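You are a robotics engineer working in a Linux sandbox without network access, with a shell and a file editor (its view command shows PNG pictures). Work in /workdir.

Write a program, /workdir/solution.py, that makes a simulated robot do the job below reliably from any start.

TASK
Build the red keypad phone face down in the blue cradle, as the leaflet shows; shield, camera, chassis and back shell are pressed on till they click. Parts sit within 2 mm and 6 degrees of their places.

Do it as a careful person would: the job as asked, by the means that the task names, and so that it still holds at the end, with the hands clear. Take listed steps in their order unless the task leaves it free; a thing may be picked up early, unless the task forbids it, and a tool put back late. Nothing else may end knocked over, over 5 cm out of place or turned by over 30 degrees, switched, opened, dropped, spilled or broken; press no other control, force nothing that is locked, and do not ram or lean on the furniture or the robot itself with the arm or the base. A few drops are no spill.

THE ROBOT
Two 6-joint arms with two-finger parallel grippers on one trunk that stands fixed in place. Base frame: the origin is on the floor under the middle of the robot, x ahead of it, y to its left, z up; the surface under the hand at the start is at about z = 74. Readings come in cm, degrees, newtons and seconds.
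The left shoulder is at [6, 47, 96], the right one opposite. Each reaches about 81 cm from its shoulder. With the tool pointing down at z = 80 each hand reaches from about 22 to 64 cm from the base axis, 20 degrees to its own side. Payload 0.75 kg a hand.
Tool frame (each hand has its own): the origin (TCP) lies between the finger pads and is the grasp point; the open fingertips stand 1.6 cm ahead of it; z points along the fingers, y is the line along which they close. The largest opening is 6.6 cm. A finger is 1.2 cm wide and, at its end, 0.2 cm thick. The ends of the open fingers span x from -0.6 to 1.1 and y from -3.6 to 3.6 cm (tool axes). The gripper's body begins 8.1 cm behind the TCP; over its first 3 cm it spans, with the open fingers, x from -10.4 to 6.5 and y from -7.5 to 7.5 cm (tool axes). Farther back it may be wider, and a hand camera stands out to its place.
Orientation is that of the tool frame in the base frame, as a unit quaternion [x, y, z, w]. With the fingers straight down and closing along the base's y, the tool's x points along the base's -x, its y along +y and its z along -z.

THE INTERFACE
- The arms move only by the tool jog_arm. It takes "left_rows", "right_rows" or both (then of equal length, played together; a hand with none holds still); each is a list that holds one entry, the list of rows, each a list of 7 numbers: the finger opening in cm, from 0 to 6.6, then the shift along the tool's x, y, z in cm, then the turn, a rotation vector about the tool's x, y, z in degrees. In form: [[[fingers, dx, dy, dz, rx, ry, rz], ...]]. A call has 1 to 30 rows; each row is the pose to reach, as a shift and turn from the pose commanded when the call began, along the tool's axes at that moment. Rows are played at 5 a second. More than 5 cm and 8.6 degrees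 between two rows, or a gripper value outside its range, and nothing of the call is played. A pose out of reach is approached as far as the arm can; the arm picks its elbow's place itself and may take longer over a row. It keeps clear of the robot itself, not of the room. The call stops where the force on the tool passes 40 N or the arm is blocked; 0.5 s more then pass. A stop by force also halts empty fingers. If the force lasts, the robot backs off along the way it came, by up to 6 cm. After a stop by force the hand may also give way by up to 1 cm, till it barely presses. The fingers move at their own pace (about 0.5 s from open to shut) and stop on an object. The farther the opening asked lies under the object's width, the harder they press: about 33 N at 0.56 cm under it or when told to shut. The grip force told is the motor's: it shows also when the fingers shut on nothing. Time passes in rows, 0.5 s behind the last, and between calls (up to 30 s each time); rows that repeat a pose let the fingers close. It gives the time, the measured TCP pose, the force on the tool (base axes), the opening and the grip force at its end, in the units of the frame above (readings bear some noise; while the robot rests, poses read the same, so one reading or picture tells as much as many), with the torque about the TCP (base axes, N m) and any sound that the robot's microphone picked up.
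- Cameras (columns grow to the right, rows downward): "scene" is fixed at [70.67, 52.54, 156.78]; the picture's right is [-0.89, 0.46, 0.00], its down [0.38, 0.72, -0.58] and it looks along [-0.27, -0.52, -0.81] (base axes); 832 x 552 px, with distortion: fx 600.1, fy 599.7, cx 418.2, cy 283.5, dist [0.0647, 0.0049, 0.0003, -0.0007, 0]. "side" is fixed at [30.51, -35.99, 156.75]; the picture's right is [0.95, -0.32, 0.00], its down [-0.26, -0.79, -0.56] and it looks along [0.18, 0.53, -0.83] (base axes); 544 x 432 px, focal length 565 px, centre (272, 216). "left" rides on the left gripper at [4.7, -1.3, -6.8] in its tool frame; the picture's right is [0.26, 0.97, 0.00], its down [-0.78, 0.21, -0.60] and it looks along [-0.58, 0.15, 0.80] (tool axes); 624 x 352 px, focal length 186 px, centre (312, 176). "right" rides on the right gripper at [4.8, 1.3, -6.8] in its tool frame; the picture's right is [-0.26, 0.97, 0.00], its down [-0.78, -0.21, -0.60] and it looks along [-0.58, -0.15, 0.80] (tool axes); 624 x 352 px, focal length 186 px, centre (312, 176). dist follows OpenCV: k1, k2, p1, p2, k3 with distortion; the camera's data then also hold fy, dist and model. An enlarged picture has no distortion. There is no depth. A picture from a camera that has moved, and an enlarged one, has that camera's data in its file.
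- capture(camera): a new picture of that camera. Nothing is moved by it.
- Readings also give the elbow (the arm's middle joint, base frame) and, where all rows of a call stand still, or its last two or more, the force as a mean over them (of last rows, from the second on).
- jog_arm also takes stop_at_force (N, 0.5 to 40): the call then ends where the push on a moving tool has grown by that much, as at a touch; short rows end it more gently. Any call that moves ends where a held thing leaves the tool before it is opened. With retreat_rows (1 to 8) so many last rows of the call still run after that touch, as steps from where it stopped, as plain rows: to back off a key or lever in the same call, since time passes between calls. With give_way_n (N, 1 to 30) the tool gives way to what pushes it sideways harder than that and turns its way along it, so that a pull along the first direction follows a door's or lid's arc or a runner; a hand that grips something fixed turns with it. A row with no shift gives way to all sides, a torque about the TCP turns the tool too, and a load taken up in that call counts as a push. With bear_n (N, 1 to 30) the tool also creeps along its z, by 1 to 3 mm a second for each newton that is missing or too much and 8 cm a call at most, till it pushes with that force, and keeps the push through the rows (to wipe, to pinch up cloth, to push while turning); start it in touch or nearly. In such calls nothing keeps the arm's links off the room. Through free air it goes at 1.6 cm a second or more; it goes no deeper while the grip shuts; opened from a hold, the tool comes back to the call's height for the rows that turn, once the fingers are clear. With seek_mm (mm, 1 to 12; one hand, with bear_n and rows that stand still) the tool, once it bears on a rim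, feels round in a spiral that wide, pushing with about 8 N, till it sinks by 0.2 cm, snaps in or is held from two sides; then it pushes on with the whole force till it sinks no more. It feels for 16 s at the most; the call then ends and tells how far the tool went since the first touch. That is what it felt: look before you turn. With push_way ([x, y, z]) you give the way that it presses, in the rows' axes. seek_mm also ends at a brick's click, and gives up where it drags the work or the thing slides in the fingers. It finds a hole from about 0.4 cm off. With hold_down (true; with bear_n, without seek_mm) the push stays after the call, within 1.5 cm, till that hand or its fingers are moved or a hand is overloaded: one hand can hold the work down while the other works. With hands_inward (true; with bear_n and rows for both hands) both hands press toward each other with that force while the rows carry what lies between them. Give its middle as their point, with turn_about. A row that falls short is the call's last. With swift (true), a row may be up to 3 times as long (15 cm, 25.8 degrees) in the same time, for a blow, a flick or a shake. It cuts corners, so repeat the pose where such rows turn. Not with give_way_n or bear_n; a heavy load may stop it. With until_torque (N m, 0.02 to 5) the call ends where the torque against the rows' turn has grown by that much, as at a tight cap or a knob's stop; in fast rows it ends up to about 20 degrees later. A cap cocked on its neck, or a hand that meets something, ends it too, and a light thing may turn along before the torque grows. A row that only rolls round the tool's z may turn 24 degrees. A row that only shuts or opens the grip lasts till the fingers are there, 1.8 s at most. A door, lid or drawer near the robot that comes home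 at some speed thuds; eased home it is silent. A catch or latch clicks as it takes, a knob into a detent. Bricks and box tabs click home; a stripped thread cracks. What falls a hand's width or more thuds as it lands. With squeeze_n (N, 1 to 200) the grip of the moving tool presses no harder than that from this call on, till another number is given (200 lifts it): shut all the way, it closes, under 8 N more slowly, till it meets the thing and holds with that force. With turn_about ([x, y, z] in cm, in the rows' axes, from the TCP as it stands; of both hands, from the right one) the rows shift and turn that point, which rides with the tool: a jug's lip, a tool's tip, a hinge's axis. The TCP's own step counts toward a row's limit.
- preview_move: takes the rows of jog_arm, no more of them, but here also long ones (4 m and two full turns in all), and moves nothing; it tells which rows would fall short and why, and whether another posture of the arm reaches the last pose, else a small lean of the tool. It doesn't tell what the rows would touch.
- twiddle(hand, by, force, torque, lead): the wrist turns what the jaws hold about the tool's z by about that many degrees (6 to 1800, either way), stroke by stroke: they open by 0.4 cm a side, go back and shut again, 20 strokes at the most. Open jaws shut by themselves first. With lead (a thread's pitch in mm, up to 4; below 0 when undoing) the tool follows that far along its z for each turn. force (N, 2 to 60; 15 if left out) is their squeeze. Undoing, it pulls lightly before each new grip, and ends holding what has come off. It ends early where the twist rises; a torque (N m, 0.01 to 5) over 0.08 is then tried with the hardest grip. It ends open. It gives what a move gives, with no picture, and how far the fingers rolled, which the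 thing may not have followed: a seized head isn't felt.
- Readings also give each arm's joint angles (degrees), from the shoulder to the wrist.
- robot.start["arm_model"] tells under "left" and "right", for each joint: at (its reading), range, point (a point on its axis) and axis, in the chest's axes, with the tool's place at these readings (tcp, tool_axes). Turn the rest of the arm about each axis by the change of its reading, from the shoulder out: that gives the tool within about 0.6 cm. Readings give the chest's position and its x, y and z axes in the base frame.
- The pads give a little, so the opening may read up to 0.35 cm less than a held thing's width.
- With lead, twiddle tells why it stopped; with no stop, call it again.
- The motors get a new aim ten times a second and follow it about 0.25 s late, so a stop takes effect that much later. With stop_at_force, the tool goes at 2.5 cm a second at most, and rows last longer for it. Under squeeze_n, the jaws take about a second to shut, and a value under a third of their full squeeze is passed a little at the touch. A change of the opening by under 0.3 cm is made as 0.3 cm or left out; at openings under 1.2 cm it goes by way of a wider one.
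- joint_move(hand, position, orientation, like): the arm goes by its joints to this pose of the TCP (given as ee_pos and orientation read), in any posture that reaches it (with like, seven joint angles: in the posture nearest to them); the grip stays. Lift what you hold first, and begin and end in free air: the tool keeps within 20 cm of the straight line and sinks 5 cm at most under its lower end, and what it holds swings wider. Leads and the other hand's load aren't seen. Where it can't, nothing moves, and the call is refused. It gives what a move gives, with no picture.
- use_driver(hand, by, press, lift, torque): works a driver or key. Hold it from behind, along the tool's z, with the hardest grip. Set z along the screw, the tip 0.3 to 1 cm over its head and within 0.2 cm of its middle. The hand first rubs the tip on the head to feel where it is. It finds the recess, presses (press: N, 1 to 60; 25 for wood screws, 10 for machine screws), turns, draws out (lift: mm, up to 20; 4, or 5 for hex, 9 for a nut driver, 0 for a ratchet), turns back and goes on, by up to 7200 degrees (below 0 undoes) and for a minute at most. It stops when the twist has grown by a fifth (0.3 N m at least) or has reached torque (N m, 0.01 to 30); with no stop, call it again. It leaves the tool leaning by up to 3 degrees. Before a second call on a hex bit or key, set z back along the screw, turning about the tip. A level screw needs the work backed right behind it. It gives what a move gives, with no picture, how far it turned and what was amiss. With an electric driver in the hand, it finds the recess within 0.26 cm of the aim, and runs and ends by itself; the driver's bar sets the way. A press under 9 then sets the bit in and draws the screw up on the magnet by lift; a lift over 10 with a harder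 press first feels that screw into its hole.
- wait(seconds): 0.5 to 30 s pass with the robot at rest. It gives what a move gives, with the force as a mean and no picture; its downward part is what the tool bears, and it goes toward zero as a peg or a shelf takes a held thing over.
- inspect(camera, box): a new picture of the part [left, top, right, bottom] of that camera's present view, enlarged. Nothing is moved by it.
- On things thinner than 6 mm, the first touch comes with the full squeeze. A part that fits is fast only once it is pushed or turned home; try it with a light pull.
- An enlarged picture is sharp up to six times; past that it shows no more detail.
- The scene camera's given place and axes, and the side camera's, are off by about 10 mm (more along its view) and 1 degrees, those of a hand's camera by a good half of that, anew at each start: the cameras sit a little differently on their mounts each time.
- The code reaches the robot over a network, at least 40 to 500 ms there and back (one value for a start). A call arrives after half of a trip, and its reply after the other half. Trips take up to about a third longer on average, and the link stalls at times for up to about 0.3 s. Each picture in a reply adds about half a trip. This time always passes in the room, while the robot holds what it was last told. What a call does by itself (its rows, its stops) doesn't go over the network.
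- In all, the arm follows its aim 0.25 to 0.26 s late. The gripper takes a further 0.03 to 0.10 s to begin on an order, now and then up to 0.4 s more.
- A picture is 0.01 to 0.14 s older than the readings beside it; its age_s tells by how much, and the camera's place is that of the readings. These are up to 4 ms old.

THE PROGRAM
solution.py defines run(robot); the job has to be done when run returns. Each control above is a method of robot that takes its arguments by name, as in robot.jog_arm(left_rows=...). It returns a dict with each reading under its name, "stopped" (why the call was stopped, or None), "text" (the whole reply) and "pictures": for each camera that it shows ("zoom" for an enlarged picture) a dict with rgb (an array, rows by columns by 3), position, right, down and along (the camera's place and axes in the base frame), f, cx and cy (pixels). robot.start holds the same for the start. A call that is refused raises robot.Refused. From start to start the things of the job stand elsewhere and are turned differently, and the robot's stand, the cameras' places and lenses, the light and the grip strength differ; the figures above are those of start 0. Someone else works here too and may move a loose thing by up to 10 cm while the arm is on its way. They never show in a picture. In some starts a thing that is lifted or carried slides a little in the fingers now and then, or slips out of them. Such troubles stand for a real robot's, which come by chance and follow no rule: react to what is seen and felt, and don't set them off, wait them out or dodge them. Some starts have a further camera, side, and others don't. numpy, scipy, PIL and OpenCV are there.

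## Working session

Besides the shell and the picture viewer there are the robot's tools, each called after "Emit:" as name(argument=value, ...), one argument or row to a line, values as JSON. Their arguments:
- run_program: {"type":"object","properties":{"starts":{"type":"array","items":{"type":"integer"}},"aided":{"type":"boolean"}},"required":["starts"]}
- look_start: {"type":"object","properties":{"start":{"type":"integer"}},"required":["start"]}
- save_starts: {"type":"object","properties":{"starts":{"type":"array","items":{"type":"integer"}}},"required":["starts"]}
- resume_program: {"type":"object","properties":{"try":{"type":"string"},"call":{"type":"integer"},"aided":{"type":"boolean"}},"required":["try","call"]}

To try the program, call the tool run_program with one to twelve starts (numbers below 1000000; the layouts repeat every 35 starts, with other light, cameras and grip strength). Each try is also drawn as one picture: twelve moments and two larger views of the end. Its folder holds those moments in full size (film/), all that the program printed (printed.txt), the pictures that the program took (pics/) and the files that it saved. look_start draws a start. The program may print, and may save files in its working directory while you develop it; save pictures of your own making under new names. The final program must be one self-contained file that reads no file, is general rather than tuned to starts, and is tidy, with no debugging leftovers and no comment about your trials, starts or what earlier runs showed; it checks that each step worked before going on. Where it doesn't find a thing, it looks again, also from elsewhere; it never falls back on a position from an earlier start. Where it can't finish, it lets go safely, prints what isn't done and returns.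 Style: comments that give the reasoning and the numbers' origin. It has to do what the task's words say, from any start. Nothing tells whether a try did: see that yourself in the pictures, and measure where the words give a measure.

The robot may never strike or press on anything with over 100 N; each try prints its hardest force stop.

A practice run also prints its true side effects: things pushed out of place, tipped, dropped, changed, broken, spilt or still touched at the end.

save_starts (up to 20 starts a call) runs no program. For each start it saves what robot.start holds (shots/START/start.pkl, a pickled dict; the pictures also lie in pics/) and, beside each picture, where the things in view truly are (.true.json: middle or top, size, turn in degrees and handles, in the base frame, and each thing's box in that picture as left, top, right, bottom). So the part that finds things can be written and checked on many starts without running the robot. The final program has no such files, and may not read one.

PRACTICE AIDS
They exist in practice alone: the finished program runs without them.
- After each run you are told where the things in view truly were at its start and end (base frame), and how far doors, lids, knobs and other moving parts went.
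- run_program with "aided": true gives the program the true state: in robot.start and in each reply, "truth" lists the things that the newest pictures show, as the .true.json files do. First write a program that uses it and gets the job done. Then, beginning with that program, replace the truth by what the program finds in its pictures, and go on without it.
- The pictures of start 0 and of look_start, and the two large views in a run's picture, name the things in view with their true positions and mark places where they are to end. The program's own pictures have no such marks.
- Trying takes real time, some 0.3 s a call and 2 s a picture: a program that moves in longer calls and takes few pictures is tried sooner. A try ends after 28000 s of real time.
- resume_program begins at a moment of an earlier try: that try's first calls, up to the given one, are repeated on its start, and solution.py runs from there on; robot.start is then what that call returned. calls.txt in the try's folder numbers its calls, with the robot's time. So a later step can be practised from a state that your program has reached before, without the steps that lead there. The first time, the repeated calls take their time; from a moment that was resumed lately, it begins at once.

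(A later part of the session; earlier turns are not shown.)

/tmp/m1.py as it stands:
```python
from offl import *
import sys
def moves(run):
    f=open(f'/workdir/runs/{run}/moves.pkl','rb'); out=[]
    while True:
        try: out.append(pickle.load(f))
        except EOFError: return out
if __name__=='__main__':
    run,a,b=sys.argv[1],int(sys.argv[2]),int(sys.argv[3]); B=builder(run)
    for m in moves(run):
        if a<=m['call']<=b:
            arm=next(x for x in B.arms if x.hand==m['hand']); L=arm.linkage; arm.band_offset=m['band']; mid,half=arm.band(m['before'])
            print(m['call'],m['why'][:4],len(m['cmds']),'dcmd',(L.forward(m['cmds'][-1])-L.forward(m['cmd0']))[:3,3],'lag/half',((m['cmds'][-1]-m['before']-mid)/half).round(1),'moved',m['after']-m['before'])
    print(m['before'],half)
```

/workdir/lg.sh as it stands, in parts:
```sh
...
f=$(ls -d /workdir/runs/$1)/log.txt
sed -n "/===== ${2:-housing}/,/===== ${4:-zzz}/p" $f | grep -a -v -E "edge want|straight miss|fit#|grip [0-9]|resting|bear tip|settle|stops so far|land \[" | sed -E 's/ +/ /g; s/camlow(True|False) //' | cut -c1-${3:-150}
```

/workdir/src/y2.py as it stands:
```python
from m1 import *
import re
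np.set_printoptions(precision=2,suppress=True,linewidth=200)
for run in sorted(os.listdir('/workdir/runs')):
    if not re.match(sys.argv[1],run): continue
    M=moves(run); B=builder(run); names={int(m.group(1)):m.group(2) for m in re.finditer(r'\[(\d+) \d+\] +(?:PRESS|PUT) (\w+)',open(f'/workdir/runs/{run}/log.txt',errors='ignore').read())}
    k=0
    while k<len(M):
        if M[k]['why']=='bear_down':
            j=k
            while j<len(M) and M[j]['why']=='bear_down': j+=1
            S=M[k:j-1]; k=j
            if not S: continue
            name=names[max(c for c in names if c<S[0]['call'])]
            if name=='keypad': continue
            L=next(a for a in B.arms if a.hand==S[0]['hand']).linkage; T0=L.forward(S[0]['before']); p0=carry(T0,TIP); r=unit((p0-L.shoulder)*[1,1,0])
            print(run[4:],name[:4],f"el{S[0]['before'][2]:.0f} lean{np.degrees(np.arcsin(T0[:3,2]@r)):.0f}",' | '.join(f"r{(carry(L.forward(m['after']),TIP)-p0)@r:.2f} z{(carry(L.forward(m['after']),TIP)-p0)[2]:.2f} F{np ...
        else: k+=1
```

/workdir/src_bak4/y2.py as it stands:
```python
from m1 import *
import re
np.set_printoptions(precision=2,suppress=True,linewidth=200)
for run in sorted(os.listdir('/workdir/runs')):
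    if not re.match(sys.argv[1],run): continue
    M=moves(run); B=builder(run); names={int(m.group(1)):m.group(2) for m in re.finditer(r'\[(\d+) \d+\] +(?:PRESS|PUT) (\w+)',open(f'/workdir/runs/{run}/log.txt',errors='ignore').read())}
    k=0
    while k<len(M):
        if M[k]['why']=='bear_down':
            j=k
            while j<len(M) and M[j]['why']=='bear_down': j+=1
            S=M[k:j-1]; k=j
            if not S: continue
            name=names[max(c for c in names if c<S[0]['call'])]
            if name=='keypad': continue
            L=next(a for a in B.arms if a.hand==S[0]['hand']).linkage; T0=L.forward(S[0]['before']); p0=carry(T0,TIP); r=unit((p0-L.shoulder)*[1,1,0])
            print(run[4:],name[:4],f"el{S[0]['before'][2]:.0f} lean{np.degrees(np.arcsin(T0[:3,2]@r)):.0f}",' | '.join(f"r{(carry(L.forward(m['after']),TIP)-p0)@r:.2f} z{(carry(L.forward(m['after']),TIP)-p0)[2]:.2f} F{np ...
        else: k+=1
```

Emit:
run_program(
  starts=[38,40,50,54,55,57,59,62,63,64,65,69],
)

```text
start 38: the program ran to its end; ended at 1768 s after 1375 calls; force stops 0; side effects: none; picture: runs/036_start38/film.png
truly, at the start (base frame, cm): front housing middle [58.0, 7.0, 75.6], turned -90.0 degrees; display module middle [45.5, 23.8, 75.3], turned -90.0 degrees; rubber keypad middle [45.5, 7.0, 75.4], turned -90.0 degrees; earpiece capsule middle [49.0, 16.2, 74.6], turned -99.0 degrees; blue microphone middle [44.0, -23.1, 74.6], turned -95.0 degrees; green main board middle [57.7, -13.1, 75.3], turned -86.0 degrees; brass buzzer motor middle [47.0, -10.7, 74.6], turned -92.0 degrees; round loudspeaker middle [53.7, 23.9, 74.7], turned -93.0 degrees; white torch lamp middle [46.0, 16.6, 74.7], turned -77.0 degrees; yellow battery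 middle [45.5, -27.2, 75.4], turned -90.0 degrees; processor shield middle [48.6, -19.7, 74.6], turned -88.0 degrees; camera module middle [61.8, -29.0, 74.9], turned -102.0 degrees; grey chassis middle [58.0, 16.0, 75.7], turned -90.0 degrees; red back shell middle [58.0, -22.0, 75.5], turned -90.0 degrees; stage clip middle [45.3, -41.0, 75.8], turned -90.0 degrees; microscope column middle [62.0, -39.8, 83.3], turned -90.0 degrees
truly, at the end (base frame, cm): front housing middle [51.5, -3.0, 75.9], turned -90.0 degrees; display module middle [53.6, -3.0, 75.8], turned -90.0 degrees; rubber keypad middle [48.7, -2.9, 75.7], turned -90.0 degrees; green main board middle [51.6, -2.9, 76.2], turned -90.0 degrees; round loudspeaker middle [47.2, -2.9, 77.0], turned -133.0 degrees; white torch lamp middle [56.2, -1.4, 77.0], turned -51.0 degrees; yellow battery middle [52.0, -2.9, 77.0], turned -90.0 degrees; processor shield middle [48.8, -2.9, 76.3], turned -89.0 degrees; camera module middle [56.4, -2.9, 76.6], turned -98.0 degrees; grey chassis middle [51.5, -3.0, 76.3], turned -90.0 degrees; red back shell middle [51.5, -3.0, 77.1], turned -90.0 degrees; stage clip middle [45.3, -41.0, 75.8], turned -90.0 degrees; stage clip middle [45.3, -46.5, 75.8], turned -90.0 degrees; teal back cover middle [48.8, 50.5, 76.3], turned -90.0 degrees; stage plate middle [45.5, -55.0, 74.9], turned -90.0 degrees; smartphone frame middle [48.8, 50.5, 76.0], turned -90.0 degrees
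survey: ok
calls 1375 t 1768 real 2569 cpu 172 stops [] fitted 14

start 40: the program ran to its end; ended at 1720 s after 1452 calls; force stops 0; side effects: none; picture: runs/036_start40/film.png
truly, at the start (base frame, cm): front housing middle [58.0, 17.0, 75.6], turned -90.0 degrees; display module middle [45.5, 33.8, 75.3], turned -90.0 degrees; rubber keypad middle [45.5, 17.0, 75.4], turned -90.0 degrees; earpiece capsule middle [48.5, 22.4, 74.6], turned -100.0 degrees; blue microphone middle [48.5, -9.8, 74.6], turned -89.0 degrees; green main board middle [58.0, -3.0, 75.3], turned -90.0 degrees; brass buzzer motor middle [44.1, -1.2, 74.6], turned -77.0 degrees; round loudspeaker middle [55.6, 33.7, 75.4], turned -76.0 degrees; white torch lamp middle [43.9, 21.9, 74.7], turned -88.0 degrees; yellow battery middle [45.5, -17.2, 75.4], turned -90.0 degrees; processor shield middle [48.5, -5.0, 74.6], turned -72.0 degrees; camera module middle [51.7, -19.8, 74.9], turned -63.0 degrees; grey chassis middle [58.0, 26.0, 75.7], turned -90.0 degrees; red back shell middle [58.0, -12.0, 75.5], turned -90.0 degrees
truly, at the end (base frame, cm): front housing middle [51.5, 6.9, 75.9], turned -90.0 degrees; display module middle [53.6, 6.9, 75.8], turned -90.0 degrees; rubber keypad middle [48.6, 6.9, 75.7], turned -89.0 degrees; earpiece capsule middle [56.8, 7.0, 75.8], turned -90.0 degrees; green main board middle [51.6, 6.9, 76.2], turned -90.0 degrees; brass buzzer motor middle [46.9, 5.6, 76.3], turned -76.0 degrees; round loudspeaker middle [47.2, 6.9, 77.0], turned 105.0 degrees; white torch lamp middle [56.2, 8.5, 77.0], turned 32.0 degrees; yellow battery middle [51.9, 6.9, 77.0], turned -90.0 degrees; processor shield middle [48.8,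 6.9, 76.3], turned 90.0 degrees; camera module middle [56.4, 6.9, 76.6], turned -93.0 degrees; grey chassis middle [51.5, 6.9, 76.3], turned -90.0 degrees; red back shell middle [51.5, 6.9, 77.1], turned -90.0 degrees; stage plate middle [45.5, -45.0, 74.9], turned -90.0 degrees; stage clip middle [45.3, -36.5, 75.8], turned -90.0 degrees; height spacer middle [54.2, -47.2, 76.5], turned -90.0 degrees
survey: ok
calls 1452 t 1720 real 2477 cpu 207 stops [547] fitted 14

start 50: the program ran to its end; ended at 1442 s after 990 calls; force stops 0; side effects: none; picture: runs/036_start50/film.png
truly, at the start (base frame, cm): front housing middle [53.0, 17.0, 75.6], turned -90.0 degrees; display module middle [40.5, 33.8, 75.3], turned -90.0 degrees; rubber keypad middle [40.5, 17.0, 75.4], turned -90.0 degrees; earpiece capsule middle [43.5, 26.9, 74.6], turned -92.0 degrees; blue microphone middle [40.8, -12.3, 75.0], turned -103.0 degrees; green main board middle [52.7, -3.1, 75.3], turned -87.0 degrees; brass buzzer motor middle [41.0, -2.3, 74.6], turned -107.0 degrees; round loudspeaker middle [55.6, 32.1, 74.7], turned -103.0 degrees; white torch lamp middle [40.5, 23.0, 75.4], turned -90.0 degrees; yellow battery middle [39.7, -17.1, 75.4], turned -88.0 degrees; processor shield middle [40.5, -6.3, 75.3], turned -90.0 degrees; camera module middle [45.7, -20.6, 74.9], turned -92.0 degrees; grey chassis middle [53.0, 26.0, 75.7], turned -90.0 degrees; red back shell middle [53.0, -12.0, 75.5], turned -90.0 degrees; stage clip middle [40.3, -31.0, 75.8], turned -90.0 degrees; microscope column middle [57.0, -29.8, 83.3], turned -90.0 degrees
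truly, at the end (base frame, cm): front housing middle [46.5, 7.0, 75.9], turned -90.0 degrees; display module middle [48.5, 7.0, 75.8], turned -90.0 degrees; rubber keypad middle [43.6, 7.0, 75.7], turned -90.0 degrees; blue microphone middle [40.9, 7.0, 75.8], turned -90.0 degrees; green main board middle [46.5, 7.0, 76.2], turned -90.0 degrees; brass buzzer motor middle [41.8, 5.7, 76.3], turned -45.0 degrees; round loudspeaker middle [42.2, 7.0, 77.0], turned 58.0 degrees; white torch lamp middle [51.2, 8.6, 77.0], turned -28.0 degrees; yellow battery middle [46.9, 7.1, 77.0], turned -90.0 degrees; processor shield middle [43.7, 7.0, 76.3], turned -90.0 degrees; camera module middle [51.3, 7.1, 76.6], turned -91.0 degrees; grey chassis middle [46.5, 7.0, 76.3], turned -90.0 degrees; red back shell middle [46.5, 7.0, 77.1], turned -90.0 degrees; stage clip middle [40.3, -36.5, 75.8], turned -90.0 degrees; stage plate middle [40.5, -45.0, 74.9], turned -90.0 degrees; stage clip middle [40.3, -31.0, 75.8], turned -90.0 degrees
survey: ['microphone True d[0.01 0.04 0.06] yaw11 tilt50/49']
calls 990 t 1442 real 1955 cpu 130 stops [154, 241] fitted 14

start 54: the program ran to its end; ended at 1447 s after 1066 calls; force stops 0; side effects: none; picture: runs/036_start54/film.png
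truly, at the start (base frame, cm): front housing middle [58.0, 17.0, 75.6], turned -90.0 degrees; display module middle [45.5, 33.8, 75.3], turned -90.0 degrees; rubber keypad middle [45.5, 17.0, 75.4], turned -90.0 degrees; earpiece capsule middle [49.0, 28.1, 74.6], turned -85.0 degrees; blue microphone middle [50.1, -6.9, 74.6], turned -84.0 degrees; green main board middle [58.0, -3.0, 75.3], turned -90.0 degrees; brass buzzer motor middle [48.2, -1.2, 74.6], turned -66.0 degrees; round loudspeaker middle [60.5, 33.1, 74.7], turned -74.0 degrees; white torch lamp middle [46.7, 24.2, 74.7], turned -107.0 degrees; yellow battery middle [44.7, -17.3, 75.4], turned -94.0 degrees; processor shield middle [46.5, -7.3, 74.9], turned -127.0 degrees; camera module middle [48.4, -12.5, 74.9], turned -106.0 degrees; grey chassis middle [58.0, 26.0, 75.7], turned -90.0 degrees; red back shell middle [58.0, -12.0, 75.5], turned -90.0 degrees; microscope base middle [53.5, -61.0, 76.5], turned -90.0 degrees; stage plate middle [45.5, -45.0, 74.9], turned -90.0 degrees
truly, at the end (base frame, cm): front housing middle [51.5, 7.0, 75.9], turned -90.0 degrees; display module middle [53.6, 7.0, 75.8], turned -90.0 degrees; rubber keypad middle [48.7, 7.0, 75.7], turned -90.0 degrees; earpiece capsule middle [56.9, 7.0, 75.8], turned -90.0 degrees; green main board middle [51.6, 7.0, 76.2], turned -90.0 degrees; round loudspeaker middle [47.2, 7.0, 77.0], turned -16.0 degrees; white torch lamp middle [56.2, 8.6, 77.0], turned -27.0 degrees; yellow battery middle [52.0, 7.0, 77.0], turned -90.0 degrees; processor shield middle [48.8, 7.0, 76.3], turned -90.0 degrees; grey chassis middle [51.5, 7.0, 76.3], turned -90.0 degrees; red back shell middle [51.5, 7.0, 77.1], turned -90.0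 degrees; stage clip middle [45.3, -36.5, 75.8], turned -90.0 degrees; stage plate middle [45.5, -45.0, 74.9], turned -90.0 degrees; stage clip middle [45.3, -31.0, 75.8], turned -90.0 degrees; height spacer middle [54.2, -47.2, 76.5], turned -90.0 degrees; teal back cover middle [48.8, 60.5, 76.3], turned -90.0 degrees
survey: ok
calls 1066 t 1447 real 2099 cpu 160 stops [] fitted 14

start 55: the program ran to its end; ended at 2293 s after 1814 calls; force stops 0; side effects: none; picture: runs/036_start55/film.png
truly, at the start (base frame, cm): front housing middle [58.0, 7.0, 75.6], turned -90.0 degrees; display module middle [45.5, 23.8, 75.3], turned -90.0 degrees; rubber keypad middle [45.5, 7.0, 75.4], turned -90.0 degrees; earpiece capsule middle [46.6, 17.5, 74.6], turned -84.0 degrees; blue microphone middle [46.4, -21.4, 74.7], turned -90.0 degrees; green main board middle [58.0, -13.0, 75.3], turned -90.0 degrees; brass buzzer motor middle [44.5, -12.3, 74.6], turned -112.0 degrees; round loudspeaker middle [58.5, 22.8, 74.7], turned -70.0 degrees; white torch lamp middle [46.6, 14.2, 74.7], turned -103.0 degrees; yellow battery middle [47.2, -27.0, 75.4], turned -90.0 degrees; processor shield middle [45.0, -16.7, 75.1], turned -88.0 degrees; camera module middle [48.8, -19.9, 74.9], turned -80.0 degrees; grey chassis middle [58.0, 16.0, 75.7], turned -90.0 degrees; red back shell middle [58.0, -22.0, 75.5], turned -90.0 degrees; stage clip middle [45.3, -41.0, 75.8], turned -90.0 degrees; microscope column middle [62.0, -39.8, 83.3], turned -90.0 degrees
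truly, at the end (base frame, cm): front housing middle [51.5, -3.0, 75.9], turned -90.0 degrees; display module middle [53.6, -3.0, 75.8], turned -90.0 degrees; rubber keypad middle [48.7, -3.1, 75.7], turned -90.0 degrees; earpiece capsule middle [56.9, -3.1, 75.8], turned -90.0 degrees; green main board middle [51.6, -3.1, 76.2], turned -90.0 degrees; round loudspeaker middle [47.3, -3.1, 77.0], turned -129.0 degrees; white torch lamp middle [56.3, -1.4, 77.0], turned 131.0 degrees; yellow battery middle [52.0, -3.0, 77.0], turned -90.0 degrees; processor shield middle [48.8, -3.1, 76.3], turned -89.0 degrees; camera module middle [56.4, -3.1, 76.6], turned -88.0 degrees; grey chassis middle [51.5, -3.0, 76.3], turned -90.0 degrees; red back shell middle [51.5, -3.0, 77.1], turned -90.0 degrees; stage clip middle [45.3, -41.0, 75.8], turned -90.0 degrees; stage clip middle [45.3, -46.5, 75.8], turned -90.0 degrees; teal back cover middle [48.8, 50.5, 76.3], turned -90.0 degrees; stage plate middle [45.5, -55.0, 74.9], turned -90.0 degrees
survey: ['shield True d[ 0.04 -0.    0.14] yaw-1 tilt0/10']
calls 1814 t 2293 real 3355 cpu 264 stops [270, 290, 317, 493, 833] fitted 14

start 57: the program ran to its end; ended at 1576 s after 1268 calls; force stops 1, the hardest at 40 N; side effects: none; picture: runs/036_start57/film.png
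truly, at the start (base frame, cm): front housing middle [58.0, 12.0, 75.6], turned -90.0 degrees; display module middle [45.5, 28.8, 75.3], turned -90.0 degrees; rubber keypad middle [45.5, 12.0, 75.4], turned -90.0 degrees; earpiece capsule middle [58.0, 27.1, 74.6], turned -88.0 degrees; blue microphone middle [43.8, -15.2, 74.6], turned -94.0 degrees; green main board middle [58.0, -8.0, 75.3], turned -90.0 degrees; brass buzzer motor middle [49.8, -6.7, 74.6], turned -88.0 degrees; round loudspeaker middle [61.9, 28.3, 74.7], turned -101.0 degrees; white torch lamp middle [44.3, 19.7, 74.7], turned -101.0 degrees; yellow battery middle [45.5, -22.2, 75.4], turned -90.0 degrees; processor shield middle [46.9, -11.7, 74.9], turned -91.0 degrees; camera module middle [55.0, -23.1, 74.9], turned -107.0 degrees; grey chassis middle [58.0, 21.0, 75.7], turned -90.0 degrees; red back shell middle [58.0, -17.0, 75.5], turned -90.0 degrees; teal back cover middle [48.8, 55.5, 76.3], turned -90.0 degrees; smartphone frame middle [48.8, 55.5, 76.0], turned -90.0 degrees
truly, at the end (base frame, cm): front housing middle [51.5, 2.0, 75.9], turned -90.0 degrees; display module middle [53.5, 2.0, 75.8], turned -90.0 degrees; rubber keypad middle [48.6, 2.0, 75.7], turned -90.0 degrees; blue microphone middle [45.9, 2.0, 75.8], turned -92.0 degrees; green main board middle [51.5, 2.0, 76.2], turned -90.0 degrees; brass buzzer motor middle [46.8, 0.7, 76.3], turned -69.0 degrees; round loudspeaker middle [47.2, 2.0, 77.0], turned 57.0 degrees; white torch lamp middle [56.2, 3.6, 77.0], turned 41.0 degrees; yellow battery middle [51.9, 2.0, 77.0], turned -90.0 degrees; processor shield middle [48.7, 2.0, 76.3], turned -90.0 degrees; camera module middle [56.3, 1.9, 76.8], turned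 -90.0 degrees; grey chassis middle [51.5, 2.0, 76.3], turned -90.0 degrees; red back shell middle [51.5, 2.0, 77.1], turned -90.0 degrees; stage clip middle [45.3, -41.5, 75.8], turned -90.0 degrees; stage clip middle [45.3, -36.0, 75.8], turned -90.0 degrees; stage plate middle [45.5, -50.0, 74.9], turned -90.0 degrees
survey: ok
calls 1268 t 1576 real 2328 cpu 183 stops [1074] fitted 14

start 59: the program ran to its end; ended at 1491 s after 1109 calls; force stops 0; side effects: none; picture: runs/036_start59/film.png
truly, at the start (base frame, cm): front housing middle [53.0, 17.0, 75.6], turned -90.0 degrees; display module middle [40.8, 33.5, 75.3], turned -89.0 degrees; rubber keypad middle [40.5, 17.0, 75.4], turned -90.0 degrees; earpiece capsule middle [43.6, 26.4, 74.6], turned -106.0 degrees; blue microphone middle [41.3, -11.0, 74.6], turned -81.0 degrees; green main board middle [53.0, -3.0, 75.3], turned -90.0 degrees; brass buzzer motor middle [43.9, -5.2, 74.6], turned -99.0 degrees; round loudspeaker middle [55.2, 31.7, 74.7], turned -111.0 degrees; white torch lamp middle [44.0, 22.5, 74.7], turned -84.0 degrees; yellow battery middle [39.4, -17.0, 75.4], turned -89.0 degrees; processor shield middle [39.4, -6.2, 75.0], turned -89.0 degrees; camera module middle [55.4, -20.0, 74.9], turned -81.0 degrees; grey chassis middle [53.0, 26.0, 75.7], turned -90.0 degrees; red back shell middle [53.3, -12.0, 75.5], turned -89.0 degrees; stage clip middle [40.3, -31.0, 75.8], turned -90.0 degrees; microscope column middle [57.0, -29.8, 83.3], turned -90.0 degrees
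truly, at the end (base frame, cm): front housing middle [46.5, 7.0, 75.9], turned -90.0 degrees; display module middle [48.5, 7.0, 75.8], turned -90.0 degrees; rubber keypad middle [43.6, 7.0, 75.7], turned -90.0 degrees; green main board middle [46.5, 7.0, 76.2], turned -90.0 degrees; round loudspeaker middle [42.2, 7.1, 77.0], turned 53.0 degrees; yellow battery middle [46.8, 7.0, 77.0], turned -90.0 degrees; processor shield middle [43.7, 7.0, 76.3], turned -90.0 degrees; camera module middle [51.3, 7.0, 76.6], turned -91.0 degrees; grey chassis middle [46.5, 7.0, 76.3], turned -90.0 degrees; red back shell middle [46.5, 7.0, 77.1], turned -90.0 degrees; stage clip middle [40.3, -36.5, 75.8], turned -90.0 degrees; stage plate middle [40.5, -45.0, 74.9], turned -90.0 degrees; stage clip middle [40.3, -31.0, 75.8], turned -90.0 degrees; height spacer middle [49.2, -47.2, 76.5], turned -90.0 degrees; teal back cover middle [43.8, 60.5, 76.3], turned -90.0 degrees; smartphone frame middle [43.8, 60.5, 76.0], turned -90.0 degrees
survey: ['shield True d[-0.1   0.02 -0.08] yaw-0 tilt35/28']
calls 1109 t 1491 real 2094 cpu 151 stops [302] fitted 14

start 62: the program ran to its end; ended at 1649 s after 1048 calls; force stops 1, the hardest at 40 N; side effects: none; picture: runs/036_start62/film.png
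truly, at the start (base frame, cm): front housing middle [53.0, 17.0, 75.6], turned -90.0 degrees; display module middle [40.5, 33.8, 75.3], turned -90.0 degrees; rubber keypad middle [40.5, 17.0, 75.4], turned -90.0 degrees; earpiece capsule middle [46.3, 31.8, 74.6], turned -101.0 degrees; blue microphone middle [41.6, -10.5, 74.6], turned -100.0 degrees; green main board middle [53.0, -3.0, 75.3], turned -90.0 degrees; brass buzzer motor middle [43.6, -0.5, 74.6], turned -88.0 degrees; round loudspeaker middle [53.0, 31.8, 74.7], turned -97.0 degrees; white torch lamp middle [40.3, 24.8, 74.7], turned -121.0 degrees; yellow battery middle [41.3, -17.4, 75.4], turned -88.0 degrees; processor shield middle [44.7, -5.5, 74.6], turned -85.0 degrees; camera module middle [50.0, -18.2, 75.1], turned -88.0 degrees; grey chassis middle [53.0, 26.0, 75.7], turned -90.0 degrees; red back shell middle [53.0, -12.0, 75.5], turned -90.0 degrees; stage clip middle [40.3, -31.0, 75.8], turned -90.0 degrees; microscope column middle [57.0, -29.8, 83.3], turned -90.0 degrees
truly, at the end (base frame, cm): front housing middle [46.5, 7.0, 75.9], turned -90.0 degrees; display module middle [48.4, 7.0, 75.8], turned -90.0 degrees; rubber keypad middle [43.6, 7.0, 75.7], turned -90.0 degrees; earpiece capsule middle [51.7, 7.1, 75.8], turned -90.0 degrees; green main board middle [46.4, 7.1, 76.2], turned -90.0 degrees; round loudspeaker middle [42.1, 7.1, 77.0], turned -138.0 degrees; white torch lamp middle [51.2, 8.6, 77.0], turned -75.0 degrees; yellow battery middle [46.8, 7.1, 77.0], turned -90.0 degrees; grey chassis middle [46.5, 7.0, 76.3], turned -90.0 degrees; red back shell middle [46.5, 7.0, 77.1], turned -91.0 degrees; stage clip middle [40.3, -36.5, 75.8], turned -90.0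 degrees; stage plate middle [40.5, -45.0, 74.9], turned -90.0 degrees; stage clip middle [40.3, -31.0, 75.8], turned -90.0 degrees; height spacer middle [49.2, -47.2, 76.5], turned -90.0 degrees; teal back cover middle [43.8, 60.5, 76.3], turned -90.0 degrees; smartphone frame middle [43.8, 60.5, 76.0], turned -90.0 degrees
survey: ok
calls 1048 t 1649 real 2319 cpu 180 stops [538] fitted 14

start 63: the program ran to its end; ended at 1190 s after 1084 calls; force stops 0; side effects: none; picture: runs/036_start63/film.png
truly, at the start (base frame, cm): front housing middle [53.0, 17.0, 75.6], turned -90.0 degrees; display module middle [40.7, 34.1, 75.3], turned -88.0 degrees; rubber keypad middle [40.5, 17.0, 75.4], turned -90.0 degrees; earpiece capsule middle [44.3, 28.8, 74.6], turned -103.0 degrees; blue microphone middle [39.7, -11.3, 74.6], turned -91.0 degrees; green main board middle [53.0, -3.0, 75.3], turned -90.0 degrees; brass buzzer motor middle [42.8, -0.4, 74.6], turned -96.0 degrees; round loudspeaker middle [49.3, 32.2, 74.7], turned -84.0 degrees; white torch lamp middle [42.8, 22.4, 74.7], turned -80.0 degrees; yellow battery middle [40.5, -17.2, 75.4], turned -90.0 degrees; processor shield middle [41.6, -5.4, 75.0], turned -66.0 degrees; camera module middle [45.6, -18.8, 74.9], turned -97.0 degrees; grey chassis middle [53.0, 26.0, 75.7], turned -90.0 degrees; red back shell middle [53.0, -12.0, 75.5], turned -90.0 degrees; stage clip middle [40.3, -31.0, 75.8], turned -90.0 degrees; microscope column middle [57.0, -29.8, 83.3], turned -90.0 degrees
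truly, at the end (base frame, cm): front housing middle [46.5, 7.0, 75.9], turned -90.0 degrees; display module middle [48.4, 7.0, 75.8], turned -90.0 degrees; rubber keypad middle [43.6, 7.0, 75.7], turned -90.0 degrees; earpiece capsule middle [51.8, 7.0, 75.8], turned -89.0 degrees; blue microphone middle [40.8, 7.0, 75.8], turned -89.0 degrees; green main board middle [46.4, 7.0, 76.2], turned -90.0 degrees; brass buzzer motor middle [41.7, 5.7, 76.3], turned -37.0 degrees; round loudspeaker middle [42.1, 6.9, 77.0], turned 16.0 degrees; white torch lamp middle [51.1, 8.6, 77.0], turned 101.0 degrees; yellow battery middle [46.8, 7.0, 77.0], turned -90.0 degrees; processor shield middle [43.6, 7.0, 76.3], turned -90.0 degrees; camera module middle [51.2, 7.0, 76.6], turned -90.0 degrees; grey chassis middle [46.5, 7.0, 76.3], turned -90.0 degrees; red back shell middle [46.5, 7.0, 77.1], turned -89.0 degrees; stage clip middle [40.3, -36.5, 75.8], turned -90.0 degrees; stage plate middle [40.5, -45.0, 74.9], turned -90.0 degrees
survey: ok
calls 1084 t 1190 real 1805 cpu 154 stops [] fitted 14

start 64: the program ran to its end; ended at 1446 s after 1108 calls; force stops 0; side effects: none; picture: runs/036_start64/film.png
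truly, at the start (base frame, cm): front housing middle [53.0, 17.0, 75.6], turned -90.0 degrees; display module middle [40.5, 33.8, 75.3], turned -90.0 degrees; rubber keypad middle [40.5, 17.0, 75.4], turned -90.0 degrees; earpiece capsule middle [50.8, 32.2, 74.6], turned -77.0 degrees; blue microphone middle [44.0, -9.9, 74.6], turned -108.0 degrees; green main board middle [53.0, -3.0, 75.3], turned -90.0 degrees; brass buzzer motor middle [40.4, -3.4, 74.6], turned -87.0 degrees; round loudspeaker middle [54.7, 33.3, 74.7], turned -68.0 degrees; white torch lamp middle [41.4, 28.0, 75.0], turned -75.0 degrees; yellow battery middle [40.5, -17.2, 75.4], turned -91.0 degrees; processor shield middle [44.2, -3.1, 74.6], turned -80.0 degrees; camera module middle [47.9, -19.6, 74.9], turned -103.0 degrees; grey chassis middle [53.0, 26.0, 75.7], turned -90.0 degrees; red back shell middle [53.0, -12.0, 75.5], turned -90.0 degrees; stage clip middle [40.3, -31.0, 75.8], turned -90.0 degrees; microscope column middle [57.0, -29.8, 83.3], turned -90.0 degrees
truly, at the end (base frame, cm): front housing middle [46.5, 7.0, 75.9], turned -90.0 degrees; display module middle [48.5, 7.0, 75.8], turned -90.0 degrees; rubber keypad middle [43.6, 7.0, 75.7], turned -90.0 degrees; green main board middle [46.5, 7.0, 76.2], turned -90.0 degrees; round loudspeaker middle [42.2, 7.0, 77.0], turned 29.0 degrees; yellow battery middle [46.9, 7.0, 77.0], turned -90.0 degrees; processor shield middle [43.7, 7.0, 76.3], turned -90.0 degrees; grey chassis middle [46.5, 7.0, 76.3], turned -90.0 degrees; red back shell middle [46.5, 7.0, 77.1], turned -90.0 degrees; stage clip middle [40.3, -36.5, 75.8], turned -90.0 degrees; stage plate middle [40.5, -45.0, 74.9], turned -90.0 degrees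; stage clip middle [40.3, -31.0, 75.8], turned -90.0 degrees; height spacer middle [49.2, -47.2, 76.5], turned -90.0 degrees; teal back cover middle [43.8, 60.5, 76.3], turned -90.0 degrees; smartphone frame middle [43.8, 60.5, 76.0], turned -90.0 degrees; microscope column middle [57.0, -29.8, 83.3], turned -90.0 degrees
survey: ok
calls 1108 t 1446 real 2085 cpu 148 stops [] fitted 14

start 65: the program ran to its end; ended at 1511 s after 1173 calls; force stops 0; side effects: none; picture: runs/036_start65/film.png
truly, at the start (base frame, cm): front housing middle [58.0, 7.0, 75.6], turned -90.0 degrees; display module middle [45.5, 23.8, 75.3], turned -90.0 degrees; rubber keypad middle [45.5, 7.0, 75.4], turned -90.0 degrees; earpiece capsule middle [49.3, 17.9, 74.6], turned -105.0 degrees; blue microphone middle [44.4, -19.8, 74.6], turned -96.0 degrees; green main board middle [57.8, -12.9, 75.3], turned -95.0 degrees; brass buzzer motor middle [44.2, -10.3, 74.6], turned -75.0 degrees; round loudspeaker middle [53.7, 23.3, 74.7], turned -85.0 degrees; white torch lamp middle [49.3, 14.2, 74.7], turned -83.0 degrees; yellow battery middle [45.9, -27.6, 75.4], turned -93.0 degrees; processor shield middle [44.6, -16.0, 75.1], turned -98.0 degrees; camera module middle [57.3, -28.0, 74.9], turned -85.0 degrees; grey chassis middle [58.0, 16.0, 75.7], turned -90.0 degrees; red back shell middle [58.0, -22.0, 75.5], turned -90.0 degrees; stage clip middle [45.3, -41.0, 75.8], turned -90.0 degrees; microscope column middle [62.0, -39.8, 83.3], turned -90.0 degrees
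truly, at the end (base frame, cm): front housing middle [51.5, -3.0, 75.9], turned -90.0 degrees; display module middle [53.6, -2.9, 75.8], turned -90.0 degrees; rubber keypad middle [48.6, -2.9, 75.7], turned -90.0 degrees; earpiece capsule middle [56.8, -3.0, 75.8], turned -90.0 degrees; green main board middle [51.6, -3.0, 76.2], turned -90.0 degrees; round loudspeaker middle [47.2, -2.9, 77.0], turned -140.0 degrees; white torch lamp middle [56.2, -1.4, 77.0], turned -4.0 degrees; yellow battery middle [51.9, -3.0, 77.0], turned -90.0 degrees; processor shield middle [48.8, -3.0, 76.3], turned -90.0 degrees; camera module middle [56.4, -3.0, 76.6], turned -90.0 degrees; grey chassis middle [51.5, -3.0, 76.3], turned -90.0 degrees; red back shell middle [51.5, -3.0, 77.1], turned -90.0 degrees; stage clip middle [45.3, -41.0, 75.8], turned -90.0 degrees; stage clip middle [45.3, -46.5, 75.8], turned -90.0 degrees; stage plate middle [45.5, -55.0, 74.9], turned -90.0 degrees; teal back cover middle [48.8, 50.5, 76.3], turned -90.0 degrees
survey: ok
calls 1173 t 1511 real 2099 cpu 142 stops [] fitted 14

start 69: the program ran to its end; ended at 1488 s after 1059 calls; force stops 0; side effects: none; picture: runs/036_start69/film.png
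truly, at the start (base frame, cm): front housing middle [53.0, 12.0, 75.6], turned -90.0 degrees; display module middle [40.5, 28.8, 75.3], turned -90.0 degrees; rubber keypad middle [40.5, 12.0, 75.4], turned -90.0 degrees; earpiece capsule middle [43.3, 17.1, 74.6], turned -89.0 degrees; blue microphone middle [39.3, -14.5, 74.6], turned -86.0 degrees; green main board middle [53.0, -8.0, 75.3], turned -90.0 degrees; brass buzzer motor middle [44.3, -8.0, 74.6], turned -100.0 degrees; round loudspeaker middle [49.7, 28.8, 75.2], turned -80.0 degrees; white torch lamp middle [43.9, 20.9, 74.7], turned -78.0 degrees; yellow battery middle [40.5, -22.2, 75.4], turned -90.0 degrees; processor shield middle [44.1, -12.2, 74.6], turned -96.0 degrees; camera module middle [55.8, -24.9, 74.9], turned -53.0 degrees; grey chassis middle [53.1, 20.9, 75.7], turned -88.0 degrees; red back shell middle [53.0, -17.0, 75.5], turned -90.0 degrees; stage clip middle [40.3, -36.0, 75.8], turned -90.0 degrees; stage clip middle [40.3, -41.5, 75.8], turned -90.0 degrees
truly, at the end (base frame, cm): front housing middle [46.5, 2.0, 75.9], turned -90.0 degrees; display module middle [48.5, 2.1, 75.8], turned -90.0 degrees; green main board middle [46.5, 2.0, 76.2], turned -90.0 degrees; round loudspeaker middle [42.2, 2.1, 77.0], turned 83.0 degrees; yellow battery middle [46.9, 2.0, 77.0], turned -90.0 degrees; processor shield middle [43.7, 2.0, 76.3], turned -88.0 degrees; camera module middle [51.3, 2.0, 76.6], turned -90.0 degrees; grey chassis middle [46.5, 2.0, 76.3], turned -90.0 degrees; red back shell middle [46.5, 2.0, 77.1], turned -90.0 degrees; stage clip middle [40.3, -41.5, 75.8], turned -90.0 degrees; stage clip middle [40.3, -36.0, 75.8], turned -90.0 degrees; stage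 plate middle [40.5, -50.0, 74.9], turned -90.0 degrees; teal back cover middle [43.8, 55.5, 76.3], turned -90.0 degrees; smartphone frame middle [43.8, 55.5, 76.0], turned -90.0 degrees; height spacer middle [49.2, -52.2, 76.5], turned -90.0 degrees; microscope column middle [57.0, -34.8, 83.3], turned -90.0 degrees
survey: ok
calls 1059 t 1488 real 2147 cpu 145 stops [] fitted 14
```

```bash
cd /workdir && cp -r src src_bak5
python3 src/brief.py '036*' | sed -E 's/P[lr]dh/D/g' | cut -c1-420; ./py src/y2.py 036 | grep came | cut -c1-170
```

```text
036_start38 1374 displ@125:DPrS^ keypa@298:DPlS^^ earpi@453:DPrLCdhPrS micro@569:PrCxhDDPrS board@709:PrS^ camer@822:PrS^^!c louds@1037:PlLCdhPlS batte@1166:PrS^^
036_start40 1451 housi@83:PlS^^^^^^ displ@203:PlS^ keypa@292:PlS^^ micro@431:DPlS board@529:Prd[slip]hPlxhPlxhPlxhPlxhPlxhPlxhPlxhPlS shiel@769:PlOCxhDPlS!c camer@871:DPlCxhPlS!c buzze@989:PlSC[unconfirmed] buzze@1040:h lamp@1153:PlS^^ batte@1217:DPlxPlxPlS shell@1357:DPlS!c
036_start50 989 displ@117:PlS[slip]h earpi@221:Pl[slip]PlSLC~dhPlS micro@334:DPlS camer@547:DPlSc batte@834:DPlS
036_start54 1064 micro@255:DPlS^ board@360:DPlS shiel@437:DPlS!c camer@535:DPlS!c louds@748:PlLCdhPlS batte@877:DPlS shell@965:DPlS!c
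036_start55 1812 displ@135:PlxPlxDDPld[slip]hPl[slip]hPld[slip]hPrxPrS keypa@478:Pl[slip]hPlS earpi@544:DPrS micro@637:DPrShPrS board@778:PrS^[slip]hPrS^^^^^^PrS^^^^^^hPrxPrS shiel@1142:PrS^!c camer@1222:PrCxhPrS^h!c chass@1369:PlxPlS!c batte@1542:PrS^^[unconfirmed] louds@1670:h shell@1673:PrS!!PrS!c
036_start57 1267 keypa@191:DPlS board@387:PrxPrS^ camer@523:DDPlSc buzze@650:PrS^ louds@770:PlLCdLCLChPlLCdLCLChPlS^ batte@936:PrS^^[reach][FORCE][reach]dhPlS^[unconfirmed] louds@1199:h
036_start59 1108 keypa@198:PlS[slip]hPlS^^ board@510:PrxPrS shiel@578:PlxPlS!c camer@643:DPlSc batte@941:DPlS
036_start62 1047 housi@81:PlS^ micro@280:DPlS camer@491:PrS[reach][FORCE][reach]S~S^^C~dhPlS~SLC~d~Sc buzze@661:PlSLC[unconfirmed] board@705:hPlS buzze@755:h batte@908:PrS^
036_start63 1083 displ@126:PlS^ keypa@250:PlS^PlS micro@454:DPlS board@554:PrS^ camer@677:DPlSc lamp@895:PlLCxhPlS
036_start64 1107 displ@127:PlSh micro@273:DPlS board@367:PrSPlxPlxPlS^ camer@547:DPlSc chass@686:PlxPlxPlS!c batte@874:DPlxPlS shell@989:PrxPrxPrxPrS!c
036_start65 1171 displ@128:DPrS earpi@397:DPrS micro@482:PrSh[unconfirmed] micro@536:hPrS shiel@624:PrxDPrS!c camer@745:PrSc louds@917:PlLCdhPlS lamp@998:PlS^
036_start69 1058 earpi@250:PlShPlx micro@293:PrS^ board@355:PrS^ shiel@413:PrOCxhPrS^^!c camer@508:DPlS!c buzze@611:PrS[unconfirmed] board@657:h louds@720:PlxPlS lamp@782:PlS^^^
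start38 came el43 lean25 r-0.17 z-0.17 F1,8 | r-0.21 z-0.22 F0,13 | r-0.23 z-0.23 F5,20 | r-0.26 z-0.23 F1,20 [-0.13 -0.06  0.42]
start38 came el40 lean23 r0.05 z-0.14 F2,15 | r-0.01 z-0.25 F-2,22 [-0.06  0.67 -0.82]
start40 came el53 lean23 r-0.19 z-0.19 F-3,7 | r-0.20 z-0.25 F3,15 | r-0.20 z-0.27 F3,20 | r-0.22 z-0.29 F4,26 [-0.08 -0.12  0.09]
start40 came el44 lean17 r0.02 z-0.18 F2,10 [ 0.02  0.35 -0.56]
start50 came el56 lean12 r-0.15 z-0.03 F-1,15 | r-0.17 z-0.07 F2,18 [ 0.05 -0.15  0.51]
start54 came el60 lean26 r-0.02 z-0.11 F-1,12 | r-0.03 z-0.13 F5,18 | r-0.02 z-0.15 F8,25 | r-0.01 z-0.17 F13,30 [-0.03 -0.03 -0.46]
start54 came el49 lean20 r-0.05 z-0.22 F3,15 [-0.14  0.74 -0.83]
start55 came el32 lean22 r-0.21 z-0.06 F-0,-0 | r-0.21 z-0.27 F3,4 | r-0.20 z-0.32 F13,13 | r-0.21 z-0.34 F10,13 [-1.02  1.77 -1.32]
start55 came el49 lean26 r-0.11 z-0.20 F-1,11 [-0.23  0.91 -0.8 ]
start57 came el36 lean23 r-0.03 z-0.08 F7,9 | r-0.08 z-0.12 F6,17 [-0.12  0.04 -0.06]
start59 came el38 lean4 r-0.07 z-0.22 F-1,12 [ 0.25 -0.09  0.06]
start62 came el42 lean36 r0.01 z-0.20 F-4,14 | r-0.01 z-0.30 F9,19 | r-0.05 z-0.42 F12,24 [ 0.11 -0.36 -0.43]
start62 came el32 lean1 r0.00 z-0.17 F-6,15 [-0.12  0.57 -0.6 ]
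start63 came el51 lean10 r0.01 z-0.14 F-2,10 [ 0.05  0.2  -0.37]
start64 came el40 lean4 r-0.01 z-0.15 F1,12 | r-0.03 z-0.32 F-2,21 [ 0.62 -0.63  0.34]
start65 came el38 lean23 r-0.03 z-0.17 F-4,16 [ 0.09  0.03 -0.12]
start69 came el53 lean22 r-0.11 z-0.16 F-1,11 | r-0.09 z-0.21 F7,19 | r-0.11 z-0.23 F4,21 | r-0.09 z-0.26 F11,27 [-0.13  0.2  -0.52]
start69 came el46 lean18 r-0.05 z-0.30 F5,11 [ 0.29 -0.03 -0.1 ]
```

```bash
cd /workdir && f(){ sed -n "/===== $2/,/===== $3/p" runs/036_start$1/log.txt | grep -a -v -E "straight miss|fit#|resting|stops so far" | sed -E 's/ +/ /g; s/camlow(True|False) //' | cut -c1-${4:-130}; }; f 38 camera buzzer | grep -a -v "edge want" ; echo; f 57 camera buzzer | sed -n '/True room/,$p' | grep -a -v "edge want"
```

```text
[822 1014] ===== camera
[822 1014] PICK camera (10.40 -26.10 0.42 h-12.7 t0.1) right lean24 room20.9 tip [-0. 0. 0.39] z0.19 w1.20
[836 1039] grip 0.0 gap 1.12 force 12.3 moved [ 0.04 -0.02 -0.03]
[839 1041] picked True True gap 1.12 vs plan [ 0.14 -0.01 0.01 0.52 0.54 -0.32]
[839 1041] PUT camera (4.88 0.08 2.21 h0.2 t5.2) True room1.2
[842 1046] aim [ 0.05 0.15 2.93 -0.19 -0.12 -0.18] raised 0.0
[845 1049] aim [ 0.09 -0.1 0.96 -0.39 0.2 -0.4 ] raised 0.0
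[849 1053] aim [ 0.1 0.12 0.76 -0.82 0.32 -0.24] raised 0.0
[860 1073] land CAUGHT [0.15 0.24 0.23]
[863 1074] aim [ 0.26 0.41 0.53 -2.1 1.2 0.03] raised 0.01
[866 1078] aim [ 0.07 -0.07 1.07 -0.65 0.33 -0.58] raised 0.01
[871 1083] aim [ 0.08 0.01 0.62 -0.31 -0.09 -0.75] raised 0.01
[879 1093] land CAUGHT [ 0.05 -0.01 0.22]
[882 1095] aim [ 0.04 -0.06 0.25 -0.15 -0.24 -0.19] raised 0.01
[892 1106] land [ 0.01 -0.01 0.09]
[894 1108] grip 0.0 gap 1.08 force 32.9 moved [0.01 0.02 0.07]
[895 1110] bear tip [ 4.75 -0.14 2.6 ] F [1.7, 0.3, 8.2]
[896 1112] bear tip [ 4.73 -0.17 2.55] F [1.6, -1.1, 12.6]
[897 1114] bear tip [ 4.72 -0.2 2.55] F [5.5, 2.0, 20.0]
[898 1116] bear tip [ 4.7 -0.21 2.55] F [3.9, -2.6, 19.8]
[899 1118] bear tip [ 4.97 -0.14 2.68] F [4.4, 5.2, -0.7]
[901 1120] grip 2.04 gap 2.08 force 0.0 moved [ 0.08 -0.03 0.41]
[904 1125] grip 3.74 gap 3.78 force 0.1 moved [0.1 0.09 0.14]
[906 1125] refind camera [-0.02 0.15 0.08 7.83 3.12 -4.48]
[906 1125] settle camera was [-0.01 0.07 0.26 4.73 0.53 -5.19] 0.64 now 0.66
[906 1125] put done True True (4.90 -0.05 2.15 h-10.3 t0.2) off [ 0.01 0.03 -0.01 0.17 0.04 -10.24]
[906 1125] PRESS camera
[910 1139] settle camera was [ -0.04 0. -0. 0.1 0.03 -10.65] 0.63 now 0.64
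[916 1149] bear tip [5.21 0.29 3.43] F [0.6, 2.2, 15.1]
[917 1151] TEXT heard: snap
[917 1151] bear tip [5.14 0.28 3.31] F [-2.3, -1.0, 22.2]
[918 1152] bear tip [5.17 0.33 3.35] F [2.4, 3.1, 9.0]
[921 1157] grip 6.6 gap 6.6 force 0.1 moved [-0.02 0.01 0.2 ]
[923 1157] settle camera was [-0.08 0. 0.02 0.25 3.36 -9.8 ] 0.67 now 0.66
[923 1157] pressed [0, 2] off [-0.02 -0.01 0. -0.01 -0.06 -9.59]
[923 1157] ===== buzzer

[619 743] PUT camera (4.86 -0.07 2.18 h0.1 t4.9) True room2.5
[623 756] aim [ 0.14 0.05 2.97 -0.15 0.05 0.45] raised 0.0
[626 759] aim [-0.18 0.12 0.96 0.25 0.27 -0.24] raised 0.0
[630 762] aim [-0.07 0. 0.74 0.29 0.3 -0.36] raised 0.0
[638 770] land [ 0. -0.03 0.08]
[640 772] grip 0.0 gap 1.06 force 29.9 moved [ 0.06 -0.03 -0.02]
[641 774] bear tip [ 5.14 -0.08 2.69] F [5.9, -4.6, 8.8]
[642 776] TEXT heard: snap
[642 776] bear tip [ 5.06 -0.09 2.64] F [4.6, -3.6, 16.9]
[643 778] TEXT heard: pop
[643 778] bear tip [ 5.18 -0.09 2.77] F [-3.0, 3.0, 1.2]
[645 780] grip 2.02 gap 2.08 force 0.0 moved [ 0.09 -0.08 0.19]
[648 784] grip 3.72 gap 3.68 force 0.2 moved [ 0.08 -0.13 0.29]
[650 784] settle camera was [ 0.02 -0.18 0.11 -10.83 -2.92 0.59] 0.63 now 0.70
[650 784] put done True True (4.88 -0.09 2.15 h0.2 t0.5) off [-0.02 -0.02 -0. -0.2 0.01 0.22]
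[650 784] ===== buzzer
```

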